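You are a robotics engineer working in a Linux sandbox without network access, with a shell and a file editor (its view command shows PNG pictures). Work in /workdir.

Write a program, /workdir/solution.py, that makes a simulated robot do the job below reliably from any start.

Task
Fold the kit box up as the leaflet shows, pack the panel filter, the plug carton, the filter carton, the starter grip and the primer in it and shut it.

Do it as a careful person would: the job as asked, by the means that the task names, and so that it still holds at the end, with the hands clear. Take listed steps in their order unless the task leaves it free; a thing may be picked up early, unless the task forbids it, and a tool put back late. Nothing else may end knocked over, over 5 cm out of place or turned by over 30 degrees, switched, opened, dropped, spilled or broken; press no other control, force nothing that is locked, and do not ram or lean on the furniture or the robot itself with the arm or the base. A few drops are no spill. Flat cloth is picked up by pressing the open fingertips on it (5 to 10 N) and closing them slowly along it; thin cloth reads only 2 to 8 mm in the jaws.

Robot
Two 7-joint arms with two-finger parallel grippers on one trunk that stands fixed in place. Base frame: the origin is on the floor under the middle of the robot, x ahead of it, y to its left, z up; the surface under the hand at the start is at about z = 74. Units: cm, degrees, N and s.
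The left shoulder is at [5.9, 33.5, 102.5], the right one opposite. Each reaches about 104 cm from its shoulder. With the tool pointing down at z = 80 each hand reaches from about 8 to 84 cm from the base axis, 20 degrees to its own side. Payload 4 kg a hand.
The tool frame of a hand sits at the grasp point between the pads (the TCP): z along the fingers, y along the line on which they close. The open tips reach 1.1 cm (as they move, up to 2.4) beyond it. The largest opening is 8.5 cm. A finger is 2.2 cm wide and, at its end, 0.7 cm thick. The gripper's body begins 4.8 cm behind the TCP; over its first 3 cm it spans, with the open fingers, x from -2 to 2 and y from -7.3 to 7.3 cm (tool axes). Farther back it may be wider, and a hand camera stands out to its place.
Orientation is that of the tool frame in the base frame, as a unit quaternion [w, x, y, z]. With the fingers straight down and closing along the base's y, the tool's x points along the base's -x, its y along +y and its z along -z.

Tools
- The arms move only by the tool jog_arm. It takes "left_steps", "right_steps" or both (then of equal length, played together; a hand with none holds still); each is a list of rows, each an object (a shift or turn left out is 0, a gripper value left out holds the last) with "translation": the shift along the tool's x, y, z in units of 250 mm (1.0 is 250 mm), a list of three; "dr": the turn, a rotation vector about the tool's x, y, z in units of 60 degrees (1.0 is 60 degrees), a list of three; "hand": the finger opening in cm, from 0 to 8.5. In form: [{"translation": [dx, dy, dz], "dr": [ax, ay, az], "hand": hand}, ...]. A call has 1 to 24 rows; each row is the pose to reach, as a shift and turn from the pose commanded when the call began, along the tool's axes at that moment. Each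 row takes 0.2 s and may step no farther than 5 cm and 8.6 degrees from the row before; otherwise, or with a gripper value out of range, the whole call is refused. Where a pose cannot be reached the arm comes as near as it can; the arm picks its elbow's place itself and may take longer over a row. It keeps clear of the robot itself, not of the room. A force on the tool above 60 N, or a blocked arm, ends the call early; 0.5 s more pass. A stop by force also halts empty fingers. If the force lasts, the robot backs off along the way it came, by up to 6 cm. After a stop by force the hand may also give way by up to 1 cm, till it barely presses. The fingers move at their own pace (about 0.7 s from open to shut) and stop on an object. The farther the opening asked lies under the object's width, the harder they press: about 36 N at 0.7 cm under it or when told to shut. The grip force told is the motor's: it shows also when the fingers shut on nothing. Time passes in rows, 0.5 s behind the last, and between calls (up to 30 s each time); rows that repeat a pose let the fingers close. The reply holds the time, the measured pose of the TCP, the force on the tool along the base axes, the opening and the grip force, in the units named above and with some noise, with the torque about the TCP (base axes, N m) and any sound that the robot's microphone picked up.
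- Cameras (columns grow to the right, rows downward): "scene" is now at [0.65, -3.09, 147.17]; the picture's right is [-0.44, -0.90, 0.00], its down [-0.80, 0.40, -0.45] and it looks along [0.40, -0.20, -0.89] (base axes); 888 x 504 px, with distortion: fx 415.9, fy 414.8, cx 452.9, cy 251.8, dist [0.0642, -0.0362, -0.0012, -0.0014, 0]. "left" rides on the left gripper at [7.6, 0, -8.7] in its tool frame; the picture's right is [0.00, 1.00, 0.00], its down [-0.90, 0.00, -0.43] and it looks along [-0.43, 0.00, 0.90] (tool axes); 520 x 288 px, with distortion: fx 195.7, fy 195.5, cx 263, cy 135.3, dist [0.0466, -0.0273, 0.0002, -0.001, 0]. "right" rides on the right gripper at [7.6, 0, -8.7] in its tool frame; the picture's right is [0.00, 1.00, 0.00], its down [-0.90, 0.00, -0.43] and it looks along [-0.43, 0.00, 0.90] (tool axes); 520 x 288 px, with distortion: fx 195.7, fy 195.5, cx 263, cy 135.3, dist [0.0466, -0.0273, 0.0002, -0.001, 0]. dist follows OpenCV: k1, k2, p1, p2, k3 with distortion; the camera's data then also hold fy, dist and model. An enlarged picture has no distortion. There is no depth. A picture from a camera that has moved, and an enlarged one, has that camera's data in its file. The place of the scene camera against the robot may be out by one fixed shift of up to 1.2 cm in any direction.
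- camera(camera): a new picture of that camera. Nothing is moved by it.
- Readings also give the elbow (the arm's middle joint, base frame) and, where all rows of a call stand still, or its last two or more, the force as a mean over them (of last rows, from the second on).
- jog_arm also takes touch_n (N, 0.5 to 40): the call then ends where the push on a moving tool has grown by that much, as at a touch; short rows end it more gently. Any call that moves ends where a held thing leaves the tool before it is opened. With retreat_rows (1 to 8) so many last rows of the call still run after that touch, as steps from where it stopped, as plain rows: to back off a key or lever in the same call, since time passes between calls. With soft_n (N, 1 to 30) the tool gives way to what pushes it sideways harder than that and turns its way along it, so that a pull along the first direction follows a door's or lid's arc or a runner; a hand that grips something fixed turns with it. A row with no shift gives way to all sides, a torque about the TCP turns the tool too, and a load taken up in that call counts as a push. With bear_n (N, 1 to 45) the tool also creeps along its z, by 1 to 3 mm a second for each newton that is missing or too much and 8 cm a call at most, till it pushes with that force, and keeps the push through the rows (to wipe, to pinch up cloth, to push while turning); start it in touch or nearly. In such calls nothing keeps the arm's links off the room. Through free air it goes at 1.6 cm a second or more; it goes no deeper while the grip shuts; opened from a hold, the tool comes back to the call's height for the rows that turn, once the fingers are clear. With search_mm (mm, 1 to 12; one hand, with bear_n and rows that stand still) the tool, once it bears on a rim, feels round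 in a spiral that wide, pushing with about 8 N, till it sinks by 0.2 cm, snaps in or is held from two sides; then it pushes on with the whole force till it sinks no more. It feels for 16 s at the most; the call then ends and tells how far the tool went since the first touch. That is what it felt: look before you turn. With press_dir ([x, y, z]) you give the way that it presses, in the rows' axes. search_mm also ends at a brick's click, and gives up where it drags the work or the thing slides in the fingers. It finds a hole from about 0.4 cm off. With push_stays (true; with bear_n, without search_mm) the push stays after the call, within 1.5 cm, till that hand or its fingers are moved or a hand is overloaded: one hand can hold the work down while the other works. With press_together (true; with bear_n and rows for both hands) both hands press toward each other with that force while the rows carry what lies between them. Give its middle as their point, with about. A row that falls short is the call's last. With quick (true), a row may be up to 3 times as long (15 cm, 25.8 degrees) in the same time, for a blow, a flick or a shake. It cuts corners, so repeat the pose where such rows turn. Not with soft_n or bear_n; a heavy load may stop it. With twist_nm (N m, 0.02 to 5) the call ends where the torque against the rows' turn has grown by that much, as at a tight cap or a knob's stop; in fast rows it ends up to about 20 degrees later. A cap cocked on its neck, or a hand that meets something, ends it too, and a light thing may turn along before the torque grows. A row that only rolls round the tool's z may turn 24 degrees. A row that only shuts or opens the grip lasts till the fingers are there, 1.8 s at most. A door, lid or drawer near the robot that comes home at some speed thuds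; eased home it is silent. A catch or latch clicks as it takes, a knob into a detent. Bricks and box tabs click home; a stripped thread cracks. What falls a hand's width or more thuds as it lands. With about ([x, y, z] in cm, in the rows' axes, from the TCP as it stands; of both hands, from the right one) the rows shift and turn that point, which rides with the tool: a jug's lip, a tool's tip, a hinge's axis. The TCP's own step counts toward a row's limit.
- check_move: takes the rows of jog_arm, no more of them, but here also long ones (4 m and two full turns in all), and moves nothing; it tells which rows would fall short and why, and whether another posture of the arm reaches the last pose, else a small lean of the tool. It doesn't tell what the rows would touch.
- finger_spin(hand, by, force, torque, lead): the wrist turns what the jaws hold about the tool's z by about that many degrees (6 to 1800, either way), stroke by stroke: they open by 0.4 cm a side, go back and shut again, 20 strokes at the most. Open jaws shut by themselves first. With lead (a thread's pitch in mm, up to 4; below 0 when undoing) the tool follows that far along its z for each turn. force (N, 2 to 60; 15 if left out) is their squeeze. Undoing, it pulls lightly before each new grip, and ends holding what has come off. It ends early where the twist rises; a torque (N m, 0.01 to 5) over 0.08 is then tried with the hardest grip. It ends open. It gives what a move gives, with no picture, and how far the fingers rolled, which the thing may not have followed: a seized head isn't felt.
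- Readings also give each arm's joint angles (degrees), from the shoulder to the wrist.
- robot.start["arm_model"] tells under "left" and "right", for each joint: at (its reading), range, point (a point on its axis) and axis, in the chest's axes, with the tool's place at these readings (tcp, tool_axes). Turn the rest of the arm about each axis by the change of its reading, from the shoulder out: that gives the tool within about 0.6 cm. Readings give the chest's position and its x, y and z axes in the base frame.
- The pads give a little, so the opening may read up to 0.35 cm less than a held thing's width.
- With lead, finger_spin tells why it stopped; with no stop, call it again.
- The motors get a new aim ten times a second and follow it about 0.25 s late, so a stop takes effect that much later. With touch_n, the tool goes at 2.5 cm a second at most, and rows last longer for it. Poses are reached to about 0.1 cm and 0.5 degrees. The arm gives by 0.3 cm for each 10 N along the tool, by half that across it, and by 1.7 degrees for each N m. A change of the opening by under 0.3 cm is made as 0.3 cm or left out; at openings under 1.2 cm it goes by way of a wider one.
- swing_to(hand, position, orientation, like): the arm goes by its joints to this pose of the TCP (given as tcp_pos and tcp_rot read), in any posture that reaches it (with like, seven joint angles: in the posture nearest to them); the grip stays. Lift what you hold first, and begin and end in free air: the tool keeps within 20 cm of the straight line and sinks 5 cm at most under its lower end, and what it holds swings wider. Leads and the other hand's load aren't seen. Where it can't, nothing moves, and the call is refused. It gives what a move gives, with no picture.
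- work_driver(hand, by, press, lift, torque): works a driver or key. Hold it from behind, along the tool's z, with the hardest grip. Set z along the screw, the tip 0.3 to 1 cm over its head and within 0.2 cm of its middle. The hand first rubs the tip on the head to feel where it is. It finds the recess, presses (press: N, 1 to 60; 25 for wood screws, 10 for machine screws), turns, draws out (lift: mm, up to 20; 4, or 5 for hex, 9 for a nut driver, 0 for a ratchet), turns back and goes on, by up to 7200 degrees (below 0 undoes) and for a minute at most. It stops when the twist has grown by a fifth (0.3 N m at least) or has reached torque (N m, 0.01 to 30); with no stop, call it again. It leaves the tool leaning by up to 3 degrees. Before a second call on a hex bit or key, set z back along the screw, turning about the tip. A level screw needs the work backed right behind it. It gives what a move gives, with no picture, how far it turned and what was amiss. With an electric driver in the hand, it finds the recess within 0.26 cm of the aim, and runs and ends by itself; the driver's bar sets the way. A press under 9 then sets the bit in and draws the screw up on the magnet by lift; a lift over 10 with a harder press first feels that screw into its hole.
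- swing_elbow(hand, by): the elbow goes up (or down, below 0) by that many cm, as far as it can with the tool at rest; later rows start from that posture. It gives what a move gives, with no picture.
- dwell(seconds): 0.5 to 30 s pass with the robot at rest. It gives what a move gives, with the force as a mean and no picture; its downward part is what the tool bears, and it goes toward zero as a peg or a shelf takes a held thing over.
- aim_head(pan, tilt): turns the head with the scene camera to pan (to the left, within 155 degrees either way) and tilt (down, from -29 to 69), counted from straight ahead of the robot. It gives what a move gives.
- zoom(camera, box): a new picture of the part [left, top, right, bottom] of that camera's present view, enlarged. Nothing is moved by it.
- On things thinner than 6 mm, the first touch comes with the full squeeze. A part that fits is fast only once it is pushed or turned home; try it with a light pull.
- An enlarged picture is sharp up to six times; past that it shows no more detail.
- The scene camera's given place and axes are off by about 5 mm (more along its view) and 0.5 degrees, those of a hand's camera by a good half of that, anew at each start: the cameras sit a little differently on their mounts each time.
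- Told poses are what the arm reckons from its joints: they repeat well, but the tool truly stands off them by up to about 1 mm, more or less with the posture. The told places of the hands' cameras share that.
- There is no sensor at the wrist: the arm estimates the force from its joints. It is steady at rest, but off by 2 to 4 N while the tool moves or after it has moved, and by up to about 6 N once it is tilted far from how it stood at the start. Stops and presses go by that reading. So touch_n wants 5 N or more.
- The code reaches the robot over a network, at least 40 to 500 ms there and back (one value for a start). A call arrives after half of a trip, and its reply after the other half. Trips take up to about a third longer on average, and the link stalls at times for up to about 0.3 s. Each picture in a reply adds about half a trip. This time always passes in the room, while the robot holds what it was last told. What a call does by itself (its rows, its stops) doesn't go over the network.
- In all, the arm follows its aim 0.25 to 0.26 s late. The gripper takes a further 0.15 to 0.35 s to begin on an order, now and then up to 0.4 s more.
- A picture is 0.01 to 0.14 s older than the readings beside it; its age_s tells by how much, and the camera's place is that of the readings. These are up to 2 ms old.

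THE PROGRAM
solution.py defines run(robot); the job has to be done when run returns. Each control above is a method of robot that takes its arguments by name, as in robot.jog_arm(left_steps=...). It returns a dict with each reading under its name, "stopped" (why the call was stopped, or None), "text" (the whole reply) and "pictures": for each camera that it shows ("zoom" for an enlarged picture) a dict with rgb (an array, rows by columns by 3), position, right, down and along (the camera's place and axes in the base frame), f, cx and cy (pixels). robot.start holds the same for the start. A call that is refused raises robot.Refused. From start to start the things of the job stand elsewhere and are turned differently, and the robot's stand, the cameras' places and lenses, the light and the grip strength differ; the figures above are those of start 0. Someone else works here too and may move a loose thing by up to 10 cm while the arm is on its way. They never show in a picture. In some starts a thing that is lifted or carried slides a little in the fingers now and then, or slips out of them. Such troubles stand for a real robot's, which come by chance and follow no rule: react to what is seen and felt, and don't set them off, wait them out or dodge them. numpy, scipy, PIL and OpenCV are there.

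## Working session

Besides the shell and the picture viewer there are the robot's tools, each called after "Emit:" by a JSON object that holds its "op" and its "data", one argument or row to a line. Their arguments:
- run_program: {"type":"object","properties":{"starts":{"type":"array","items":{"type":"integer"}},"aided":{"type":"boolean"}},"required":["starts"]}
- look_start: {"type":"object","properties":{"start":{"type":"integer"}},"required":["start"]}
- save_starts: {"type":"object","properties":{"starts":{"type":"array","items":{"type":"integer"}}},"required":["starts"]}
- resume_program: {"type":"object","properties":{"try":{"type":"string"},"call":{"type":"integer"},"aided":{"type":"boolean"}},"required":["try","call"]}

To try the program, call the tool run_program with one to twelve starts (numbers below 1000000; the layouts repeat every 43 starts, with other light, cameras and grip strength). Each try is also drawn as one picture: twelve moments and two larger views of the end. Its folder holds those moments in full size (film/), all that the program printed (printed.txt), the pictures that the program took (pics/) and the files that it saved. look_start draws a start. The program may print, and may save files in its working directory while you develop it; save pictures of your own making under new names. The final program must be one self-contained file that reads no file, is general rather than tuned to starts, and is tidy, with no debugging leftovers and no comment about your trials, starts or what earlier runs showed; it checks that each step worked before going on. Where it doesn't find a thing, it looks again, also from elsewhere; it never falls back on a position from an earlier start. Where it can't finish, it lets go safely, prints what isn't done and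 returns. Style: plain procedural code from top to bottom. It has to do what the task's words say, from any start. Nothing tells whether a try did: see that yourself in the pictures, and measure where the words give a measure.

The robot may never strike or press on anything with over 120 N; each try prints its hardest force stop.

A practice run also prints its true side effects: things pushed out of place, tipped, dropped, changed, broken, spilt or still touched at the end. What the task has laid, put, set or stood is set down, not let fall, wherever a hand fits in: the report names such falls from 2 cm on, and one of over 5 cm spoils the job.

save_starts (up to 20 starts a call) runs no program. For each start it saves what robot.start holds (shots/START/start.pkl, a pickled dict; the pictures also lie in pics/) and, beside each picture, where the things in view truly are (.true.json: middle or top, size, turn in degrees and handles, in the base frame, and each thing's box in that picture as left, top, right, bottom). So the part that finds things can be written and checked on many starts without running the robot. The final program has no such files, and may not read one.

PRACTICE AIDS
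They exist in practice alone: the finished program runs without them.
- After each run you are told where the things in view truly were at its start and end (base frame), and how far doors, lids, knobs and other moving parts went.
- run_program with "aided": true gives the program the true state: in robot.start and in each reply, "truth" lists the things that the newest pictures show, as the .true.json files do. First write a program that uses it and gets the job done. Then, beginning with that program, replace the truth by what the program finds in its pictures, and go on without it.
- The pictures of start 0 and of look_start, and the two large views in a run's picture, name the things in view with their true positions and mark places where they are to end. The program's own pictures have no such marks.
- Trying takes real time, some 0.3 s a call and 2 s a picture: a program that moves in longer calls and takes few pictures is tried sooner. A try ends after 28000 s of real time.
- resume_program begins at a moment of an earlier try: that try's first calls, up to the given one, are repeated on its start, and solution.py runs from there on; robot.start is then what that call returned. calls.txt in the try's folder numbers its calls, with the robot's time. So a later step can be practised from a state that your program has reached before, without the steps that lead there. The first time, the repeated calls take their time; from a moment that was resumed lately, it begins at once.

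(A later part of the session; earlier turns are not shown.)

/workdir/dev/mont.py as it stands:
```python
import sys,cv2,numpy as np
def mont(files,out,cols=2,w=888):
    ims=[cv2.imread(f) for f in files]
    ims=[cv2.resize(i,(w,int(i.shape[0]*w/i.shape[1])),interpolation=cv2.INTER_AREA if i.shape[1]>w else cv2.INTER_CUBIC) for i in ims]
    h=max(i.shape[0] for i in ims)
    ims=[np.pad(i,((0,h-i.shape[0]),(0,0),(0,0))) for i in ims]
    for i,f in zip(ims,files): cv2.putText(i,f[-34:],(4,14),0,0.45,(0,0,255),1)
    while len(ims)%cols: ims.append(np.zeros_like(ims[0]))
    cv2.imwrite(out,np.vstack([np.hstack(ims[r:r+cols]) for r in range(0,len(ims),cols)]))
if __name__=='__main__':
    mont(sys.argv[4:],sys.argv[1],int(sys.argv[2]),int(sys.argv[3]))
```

View /workdir/tmp/m1.png

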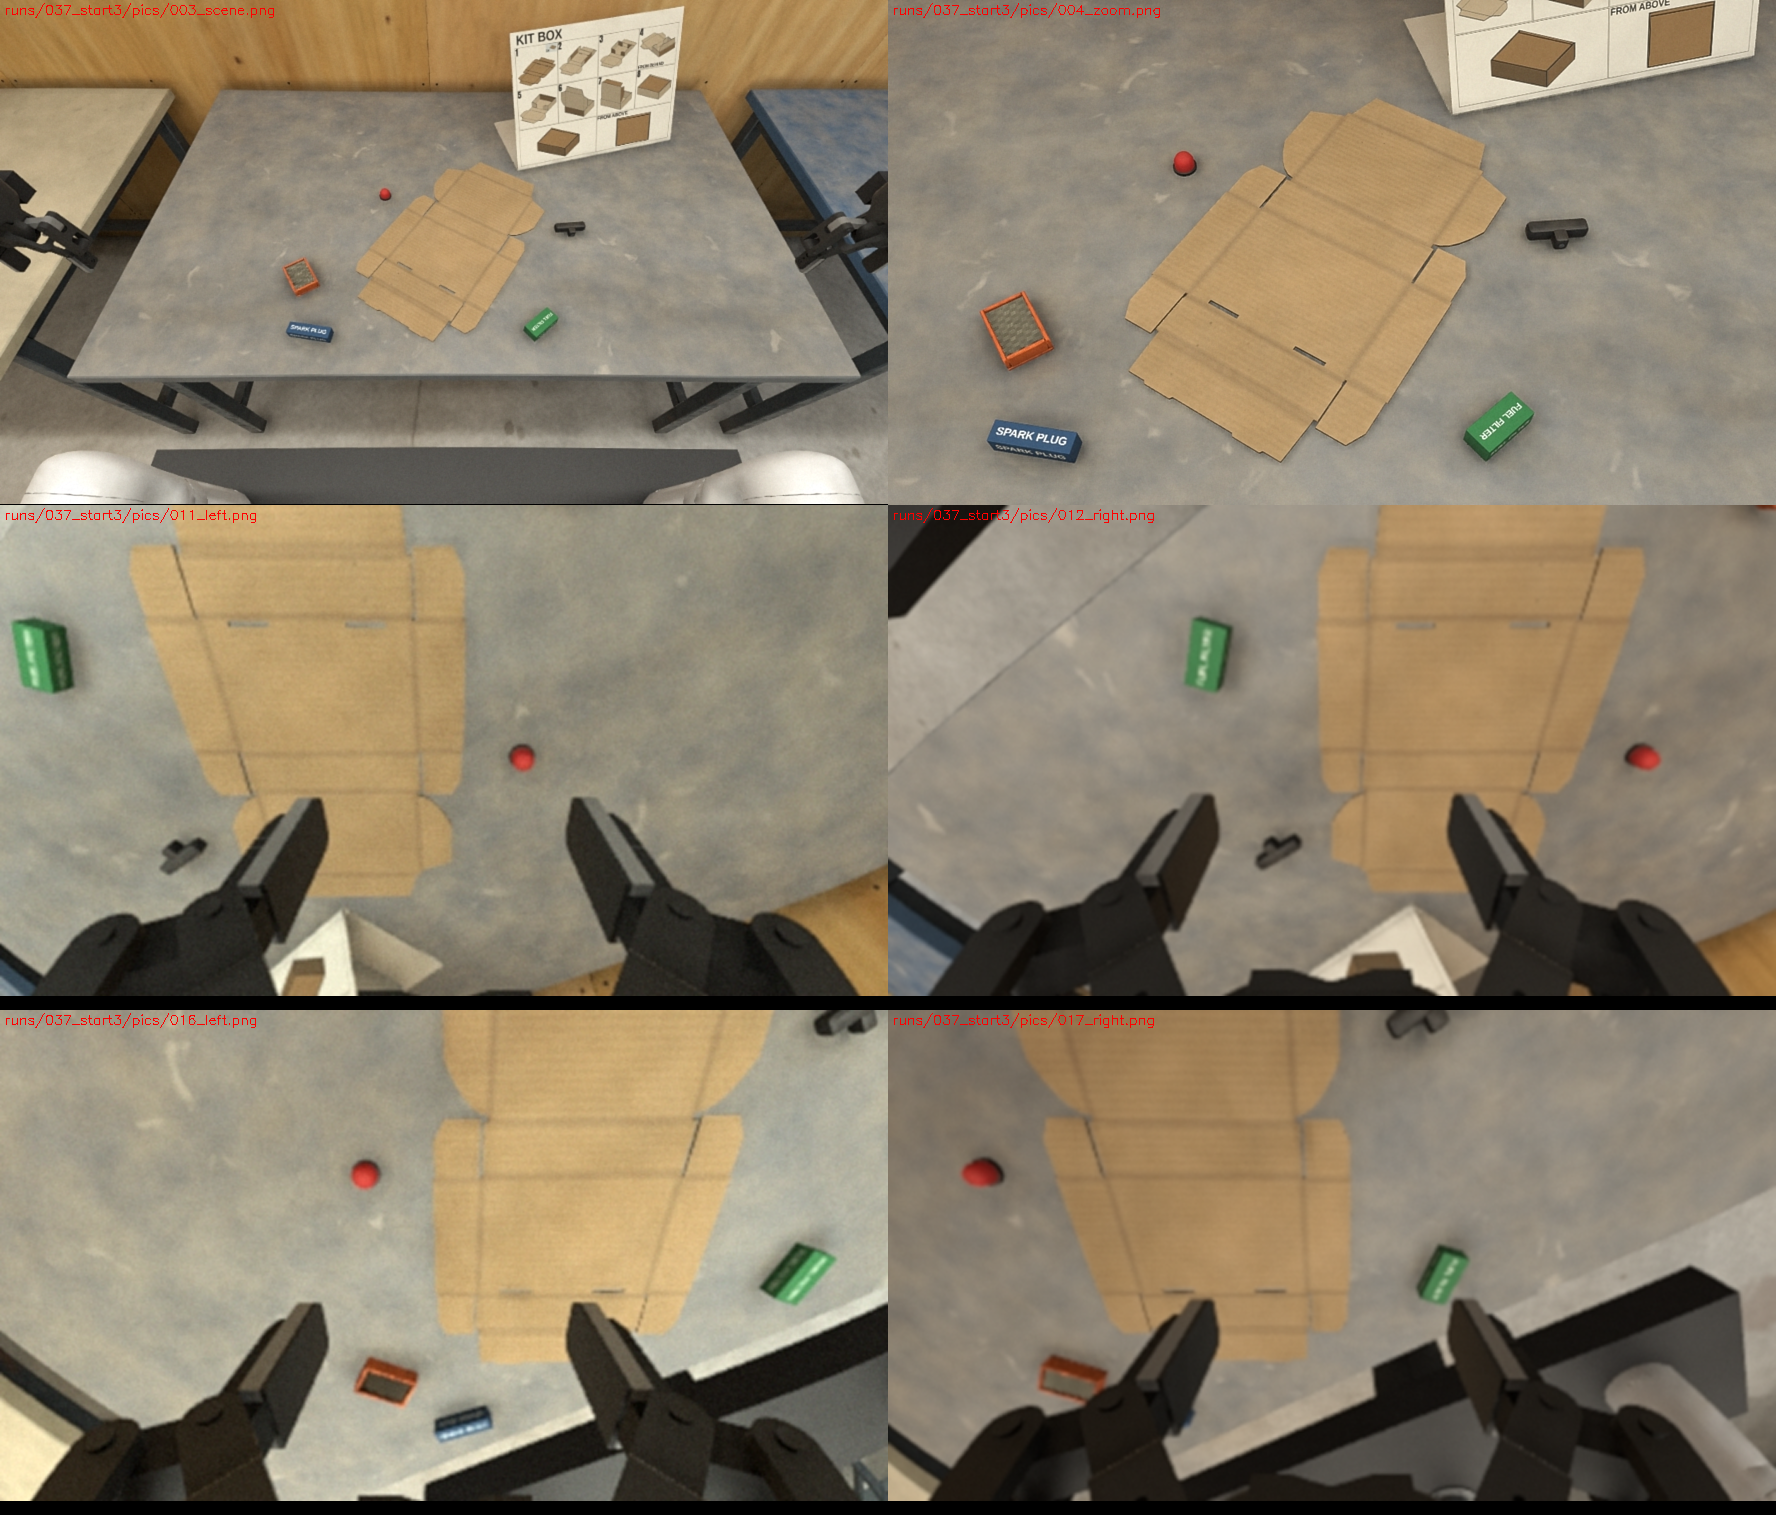

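```bash
cd /workdir; grep -v TXT runs/021_start6/printed.txt | cut -c1-170; ls runs/021_start6/pics | grep zoom.png | tr '\n' ' '; cat dev/model.py | head -50
```

```text
13 lift rs=39 box[0.0, 0.0, 0.1]-94/0 [14.0, 0.0, 3.0] F[7.4, 0.5, 0.5] w0.0
15 over rs=152 rbe=-43 rfe=-43 box[0.0, 0.0, 0.1]-94/0 [6.8, 0.0, 2.1] F[6.9, -5.3, 20.8] w0.0
17 rest rs=81 rbe=-32 rfe=-32 box[0.0, 0.0, 0.1]-94/0
28 lift ls=38 rs=81 rbe=-32 rfe=-32 box[0.0, 0.0, 0.1]-94/0 [-14.0, 0.0, 3.0] F[-10.7, 1.0, 3.0] w0.0
30 over ls=152 rs=81 lbe=-44 lfe=-44 rbe=-32 rfe=-32 box[0.0, 0.0, 0.1]-94/0 [-6.8, -0.0, 2.1] F[-8.8, -4.7, 23.2] w0.0
32 rest rs=81 ls=82 rbe=-32 rfe=-32 lbe=-33 lfe=-33 box[0.0, 0.0, 0.1]-94/0
37 open lfe=55 rs=81 ls=88 rbe=-32 rfe=-32 box[-0.1, -0.0, 0.1]-94/0 [-9.3, -10.2, 1.1] F[-0.7, 0.1, 0.9] w3.0
39 swept lfe=156 ls=81 rs=81 rbe=-32 rfe=-32 lbe=-33 box[-0.1, -0.0, 0.1]-94/0 [-9.3, -3.7, 1.0] F[-1.2, -0.4, 0.7] w3.0
41 ear rs=81 lfe=82 rbe=-32 rfe=-32 ls=81 box[-0.1, -0.0, 0.1]-94/0
45 open lbe=55 rs=81 ls=88 rbe=-32 rfe=-32 lfe=82 box[-0.1, -0.0, 0.1]-94/0 [-9.3, 10.1, 1.1] F[0.5, 1.5, 1.7] w3.0
47 swept lbe=156 ls=78 rs=81 lfe=82 rbe=-32 rfe=-32 box[-0.1, -0.0, 0.1]-94/0 [-9.3, 3.6, 1.0] F[0.5, 0.8, 0.6] w3.0
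49 ear rs=81 lbe=82 rbe=-32 rfe=-32 ls=79 lfe=82 box[-0.1, -0.0, 0.1]-94/0
h t=94 | l [-9.29, 10.36, 8.0] F[-1.8, 1.1, -1.0] w3.0 e0.08/0.3 | r [2.45, -0.0, 0.83] F[1.1, -0.0, 21.0] w0.0 e1.52/0.9
61 open rfe=54 ls=79 lfe=82 lbe=82 rs=88 box[0.0, 0.0, 0.1]-94/0 [9.4, -10.2, 1.1] F[-2.3, -1.5, -0.9] w3.0
63 swept rfe=158 rs=81 ls=79 lfe=82 lbe=82 rbe=-32 box[0.0, 0.0, 0.1]-94/0 [9.4, -3.6, 1.0] F[-1.8, -2.3, -1.3] w3.0
65 ear ls=79 lfe=82 lbe=82 rfe=83 rs=81 box[0.0, 0.0, 0.1]-94/0
69 open rbe=54 ls=79 lfe=82 lbe=82 rs=88 rfe=83 box[0.0, 0.0, 0.1]-94/0 [9.3, 10.1, 1.1] F[-0.7, 0.5, -1.0] w3.0
71 swept rbe=157 rs=78 ls=79 lfe=82 lbe=82 rfe=83 box[0.0, 0.0, 0.1]-94/0 [9.3, 3.6, 1.2] F[-2.1, -1.2, -2.0] w3.0
73 ear ls=79 lfe=82 rbe=82 lbe=82 rs=77 rfe=83 box[0.0, 0.0, 0.1]-94/0
76 done ls=79 rs=77 lfe=82 rfe=83 rbe=82 lbe=82 box[-0.1, -0.1, 0.2]-94/0
86 lift iw=17 lbe=82 wt=18 ls=79 lfe=82 rbe=82 rfe=83 box[-0.1, -0.0, 0.1]-94/0 [-0.0, -17.0, 2.9] F[-1.0, -15.0, 2.6] w0.0
88 over iw=147 wt=12 lbe=82 ls=79 lfe=82 rfe=83 rbe=82 box[-0.1, -0.0, 0.1]-94/0 [-0.1, -9.9, 1.7] F[-0.2, -1.4, 2.9] w0.0
90 rest lbe=82 ls=79 iw=77 lfe=82 wt=6 rbe=82 rfe=83 box[-0.1, -0.1, 0.1]-94/0
95 lifted iw=59 wt=5 lbe=82 fw=54 ls=79 lfe=82 rfe=83 rbe=82 box[0.0, 0.0, 0.1]-94/0 [-0.0, -9.4, 6.6] F[-0.8, -3.1, -1.3] w0.27
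99 let go lbe=82 ls=79 iw=72 wt=5 lfe=82 fw=25 rbe=82 rfe=83 box[0.0, 0.0, 0.1]-94/0 [-0.0, -10.3, 10.9] F[0.2, 0.7, -1.4] w4.48
102 up iw=72 wt=3 lbe=82 fw=85 ls=78 lfe=88 rfe=88 rbe=82 box[0.0, 0.0, 0.1]-94/0 [-0.1, -4.2, 6.9] F[0.7, -10.8, -8.3] w8.55
104 hop wt=2 iw=77 fw=86 lbe=82 ls=78 lfe=89 rfe=88 rbe=82 box[-0.0, 0.1, 0.1]-93/0 [-0.0, -6.0, 5.6] F[1.9, -6.9, -2.7] w3.65
106 r1 wt=6 iw=98 fw=91 lbe=82 ls=80 lfe=91 rfe=92 rbe=82 box[-0.0, 0.1, 0.1]-93/0 [-0.1, -5.4, 4.5] F[2.7, -5.5, 13.1] w3.76
108 r2 wt=12 iw=106 fw=91 lbe=82 ls=82 lfe=91 rfe=91 rbe=82 box[-0.0, 0.1, 0.1]-93/0 [-0.1, -5.4, 4.0] F[2.7, -4.6, 17.7] w3.88
110 r3 wt=17 iw=118 fw=90 lbe=82 ls=84 lfe=90 rfe=90 rbe=82 box[-0.0, 0.1, 0.1]-93/0 [-0.2, -6.0, 3.7] F[2.5, -2.3, 20.4] w2.47
112 r4 wt=24 iw=123 fw=90 lbe=82 ls=86 lfe=90 rfe=90 rbe=82 box[-0.0, 0.1, 0.1]-93/0 [-0.2, -6.3, 3.5] F[2.3, 1.6, 17.4] w1.98
006_zoom.png 016_zoom.png 019_zoom.png 021_zoom.png 025_zoom.png 036_zoom.png 038_zoom.png 041_zoom.png 042_zoom.png 047_zoom.png 049_zoom.png 052_zoom.png 057_zoom.png 059_zoom.png 062_zoom.png 066_zoom.png 072_zoom.png 077_zoom.png 079_zoom.png 082_zoom.png 087_zoom.png 089_zoom.png 091_zoom.png 095_zoom.png 096_zoom.png 102_zoom.png 107_zoom.png 110_zoom.png 112_zoom.png 113_zoom.png 118_zoom.png 122_zoom.png 126_zoom.png 128_zoom.png 130_zoom.png 132_zoom.png 135_zoom.png 137_zoom.png import numpy as np,pickle
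from scipy.spatial.transform import Rotation as Rot
from scipy.spatial import cKDTree
exec(open('/workdir/dev/lib0.py').read())
def boxpts(lo,hi,d=0.4):
    g=[np.linspace(a,b,max(2,int(np.ceil((b-a)/d))+1)) for a,b in zip(lo,hi)]
    P=np.stack(np.meshgrid(*g,indexing='ij'),-1).reshape(-1,3)
    return P[(np.isclose(P,lo)|np.isclose(P,hi)).any(1)]
def link(a,b,r,hx,d=0.4):
    a=np.array(a);b=np.array(b);out=[]
    for t in np.linspace(0,1,int(np.linalg.norm(b-a)/d)+2):
        for an in np.arange(0,6.28,0.785):
            c=a+(b-a)*t+r*np.array([np.cos(an),np.sin(an)])
            out+=[[x,c[0],c[1]] for x in np.linspace(-hx,hx,5)]
    return np.array(out)
def cyl(r,z0,z1,d=0.6):
    return np.array([[r*np.cos(a),r*np.sin(a),z] for a in np.arange(0,6.28,d/r) for z in np.arange(z0,z1+.01,d)])
_G={}
def gripper(w):
    w=round(w,1)
    if w in _G: return _G[w]
    h=w/2; e=reach(w); fj=np.array([h+0.75,e-4.45]); cj=fj+[1.8,-0.65]
    a=np.radians(46*(1-w/8.5)); dj=np.array([3.06+3.15*np.cos(a)+.61*np.sin(a),-8.35+3.15*np.sin(a)-.61*np.cos(a)])
    parts={'pad':boxpts([-1.1,h,e-3.75],[1.1,h+.7,e]),'finger':boxpts([-.8,h+.7,e-3.75],[.8,h+1.35,e-.7]),
           'links':np.vstack([link(fj,cj,.6,1.35),link([1.32,-7.75],fj,.6,1.95),link(cj,dj,.5,1.0),link([3.06,-8.35],dj,.5,1.0)])}
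    parts={k:np.vstack([v,v*[1,-1,1]]) for k,v in parts.items()}
    parts['base']=np.vstack([boxpts([-2,-3.5,-9],[2,3.5,-6.3]),cyl(3.8,-14,-8),cyl(4.6,-31,-14,1.0)])
    parts['camera']=np.vstack([boxpts([6,-1.6,-12],[9.6,1.6,-8.2]),boxpts([3,-.8,-13],[7,.8,-11.5]),boxpts([3,-4.6,-17.5],[7.5,4.6,-14])])
    _G[w]=parts; return parts
PAN={ # name: parent, pivot, axis, outline
'floor':(None,None,None,[(-9.65,-7.15),(9.65,-7.15),(9.65,7.15),(-9.65,7.15)]),
'fw':('floor',(0,-7.17),(-1,0),[(-9.75,-7.17),(9.75,-7.17),(9.75,-12.09),(-9.75,-12.09)]),
'wt':('fw',(0,-12.09),(-1,0),[(-9.35,-12.09),(9.35,-12.09),(9.35,-12.73),(-9.35,-12.73)]),
'iw':('wt',(0,-12.73),(-1,0),[(-9.35,-12.73),(9.35,-12.73),(9.05,-17.45),(-9.05,-17.45)]),
'bw':('floor',(0,7.15),(1,0),[(-9.62,7.15),(9.62,7.15),(9.62,12.05),(-9.62,12.05)]),
'lid':('bw',(0,12.05),(1,0),[(-9.18,12.05),(9.18,12.05),(9.18,25.31),(-9.18,25.31)]),
'flap':('lid',(0,25.31),(1,0),[(-8.65,25.31),(8.65,25.31),(7.55,29.45),(-7.55,29.45)])}
for s,n in ((1,'r'),(-1,'l')):
    m=lambda L:[(s*x,y) for x,y in L]
    PAN[n+'s']=('floor',(s*9.65,0),(0,-s),m([(9.65,-6.82),(14.55,-6.82),(14.55,6.82),(9.65,6.82)]))
    PAN[n+'fe']=(n+'s',(0,-6.82),(-1,0),m([(9.95,-6.82),(14.35,-6.82),(14.35,-10.75),(13.35,-12.75),(9.95,-12.75)]))
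    PAN[n+'be']=(n+'s',(0,6.82),(1,0),m([(9.95,6.82),(14.35,6.82),(14.35,10.45),(13.35,12.45),(9.95,12.45)]))
    PAN[n+'w']=('lid',(s*9.18,0),(0,-s),m([(9.18,12.65),(10.2,12.8),(11.3,13.7),(12.4,15.2),(13.25,17.1),(13.25,23.1),(9.18,24.6)]))
def panel_T(n,ang):
    par,piv,ax,_=PAN[n]
    if par is None: return np.eye(4)
    p=np.r_[piv,.15]; R=rot(np.r_[ax,0],ang.get(n,0))
    return panel_T(par,ang)@frame(p-R@p,R)
def panel_pts(n,ang,d=0.25):
    import cv2
```

```bash
cd /workdir; P=runs/021_start6/pics; ls runs/024_start6/pics runs/030_start6/pics runs/036_start6/pics | grep -v json | tr '\n' ' '; python dev/mont.py tmp/m1.png 2 800 $P/042_zoom.png $P/095_zoom.png $P/113_zoom.png $P/122_zoom.png $(ls runs/023_start6/pics/*zoom.png | tail -1) $(ls runs/031_start6/pics/*zoom.png | head -1)
```

```text
runs/024_start6/pics: 200_zoom.png 208_scene.png 209_zoom.png 211_zoom.png 213_zoom.png 216_zoom.png 224_zoom.png 226_zoom.png 228_zoom.png 230_zoom.png 233_zoom.png  runs/030_start6/pics: 226_zoom.png 229_scene.png 230_zoom.png 232_zoom.png 234_zoom.png 237_zoom.png 240_zoom.png 242_zoom.png 248_zoom.png 250_zoom.png 256_zoom.png 259_zoom.png 262_zoom.png 264_zoom.png 265_zoom.png 268_zoom.png 271_zoom.png 273_zoom.png 276_zoom.png 278_zoom.png 280_zoom.png 282_zoom.png 284_zoom.png 286_zoom.png 288_zoom.png 290_zoom.png 295_zoom.png 298_zoom.png 301_zoom.png  runs/036_start6/pics: 302_zoom.png 304_scene.png 305_zoom.png 307_zoom.png 309_zoom.png 311_zoom.png 313_zoom.png 317_zoom.png 322_zoom.png 
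```

View /workdir/tmp/m1.png

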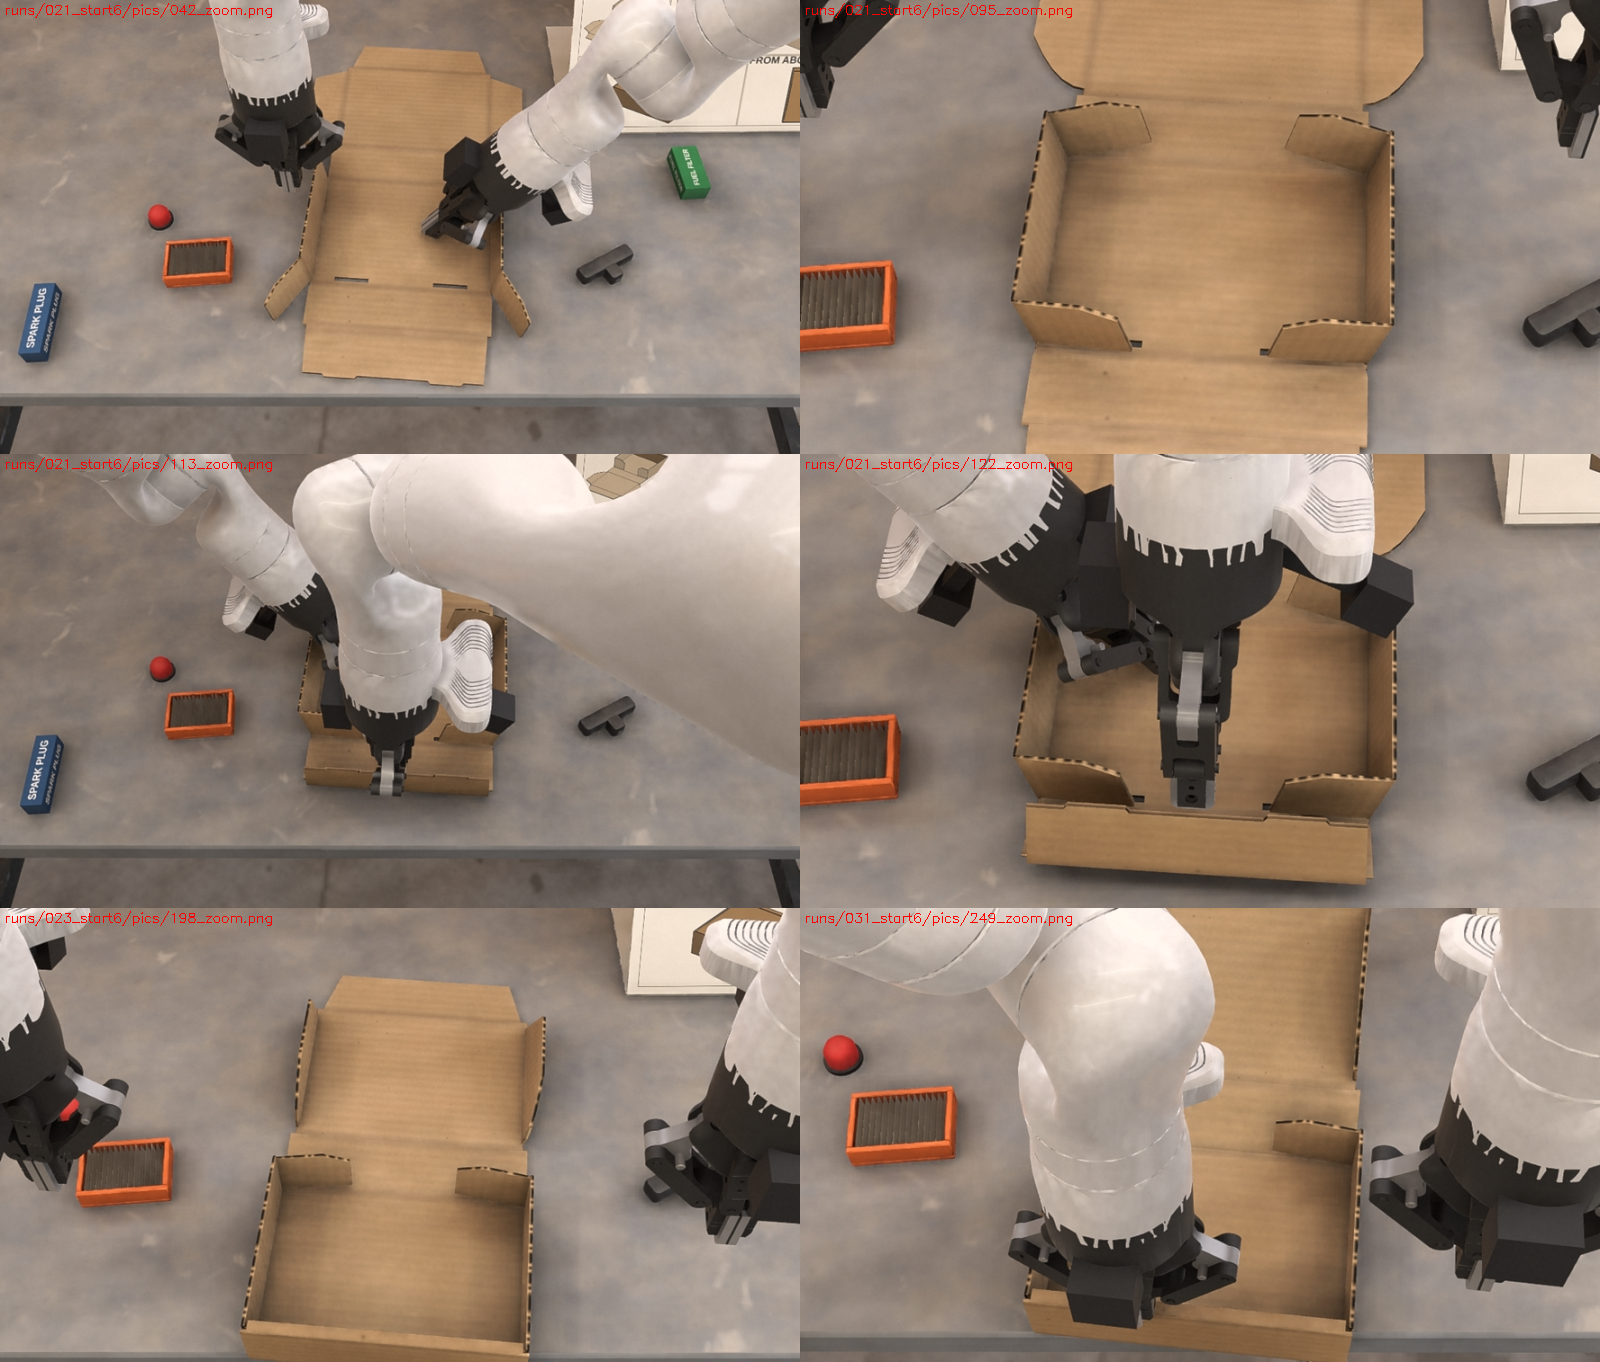

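```bash
cd /workdir; cat > tmp/c.py <<'E'
import cv2,numpy as np,glob
fs=['runs/021_start6/pics/095_zoom.png','runs/037_start3/pics/004_zoom.png','runs/037_start18/pics/004_zoom.png']
rows=[]
for f in fs:
    im=cv2.imread(f).astype(np.float32); im=cv2.GaussianBlur(im,(0,0),0.7)
    w=np.log((im[...,2]+4)/(im[...,0]+4)); m=np.median(w); 
    g=np.exp(m); Y=(im[...,2]-g*im[...,0])
    print(f,m,np.percentile(w-m,[10,50,70,80,90,95]))
    a=np.clip((w-m+0.2)/1.0*255,0,255).astype(np.uint8); b=np.clip((Y+20)*2,0,255).astype(np.uint8)
    rows.append(np.hstack([a,b]))
cv2.imwrite('tmp/m1.png',np.vstack(rows))
E
python tmp/c.py
```

```text
runs/021_start6/pics/095_zoom.png 0.236265 [-0.11312684  0.          0.30886387  0.32919222  0.35456723  0.40839882]
runs/037_start3/pics/004_zoom.png 0.1559692 [-0.04482894  0.          0.03650631  0.29091303  0.38685572  0.39988066]
runs/037_start18/pics/004_zoom.png -0.011520691 [-0.0505651   0.          0.03551177  0.0898098   0.36919939  0.38587326]
```

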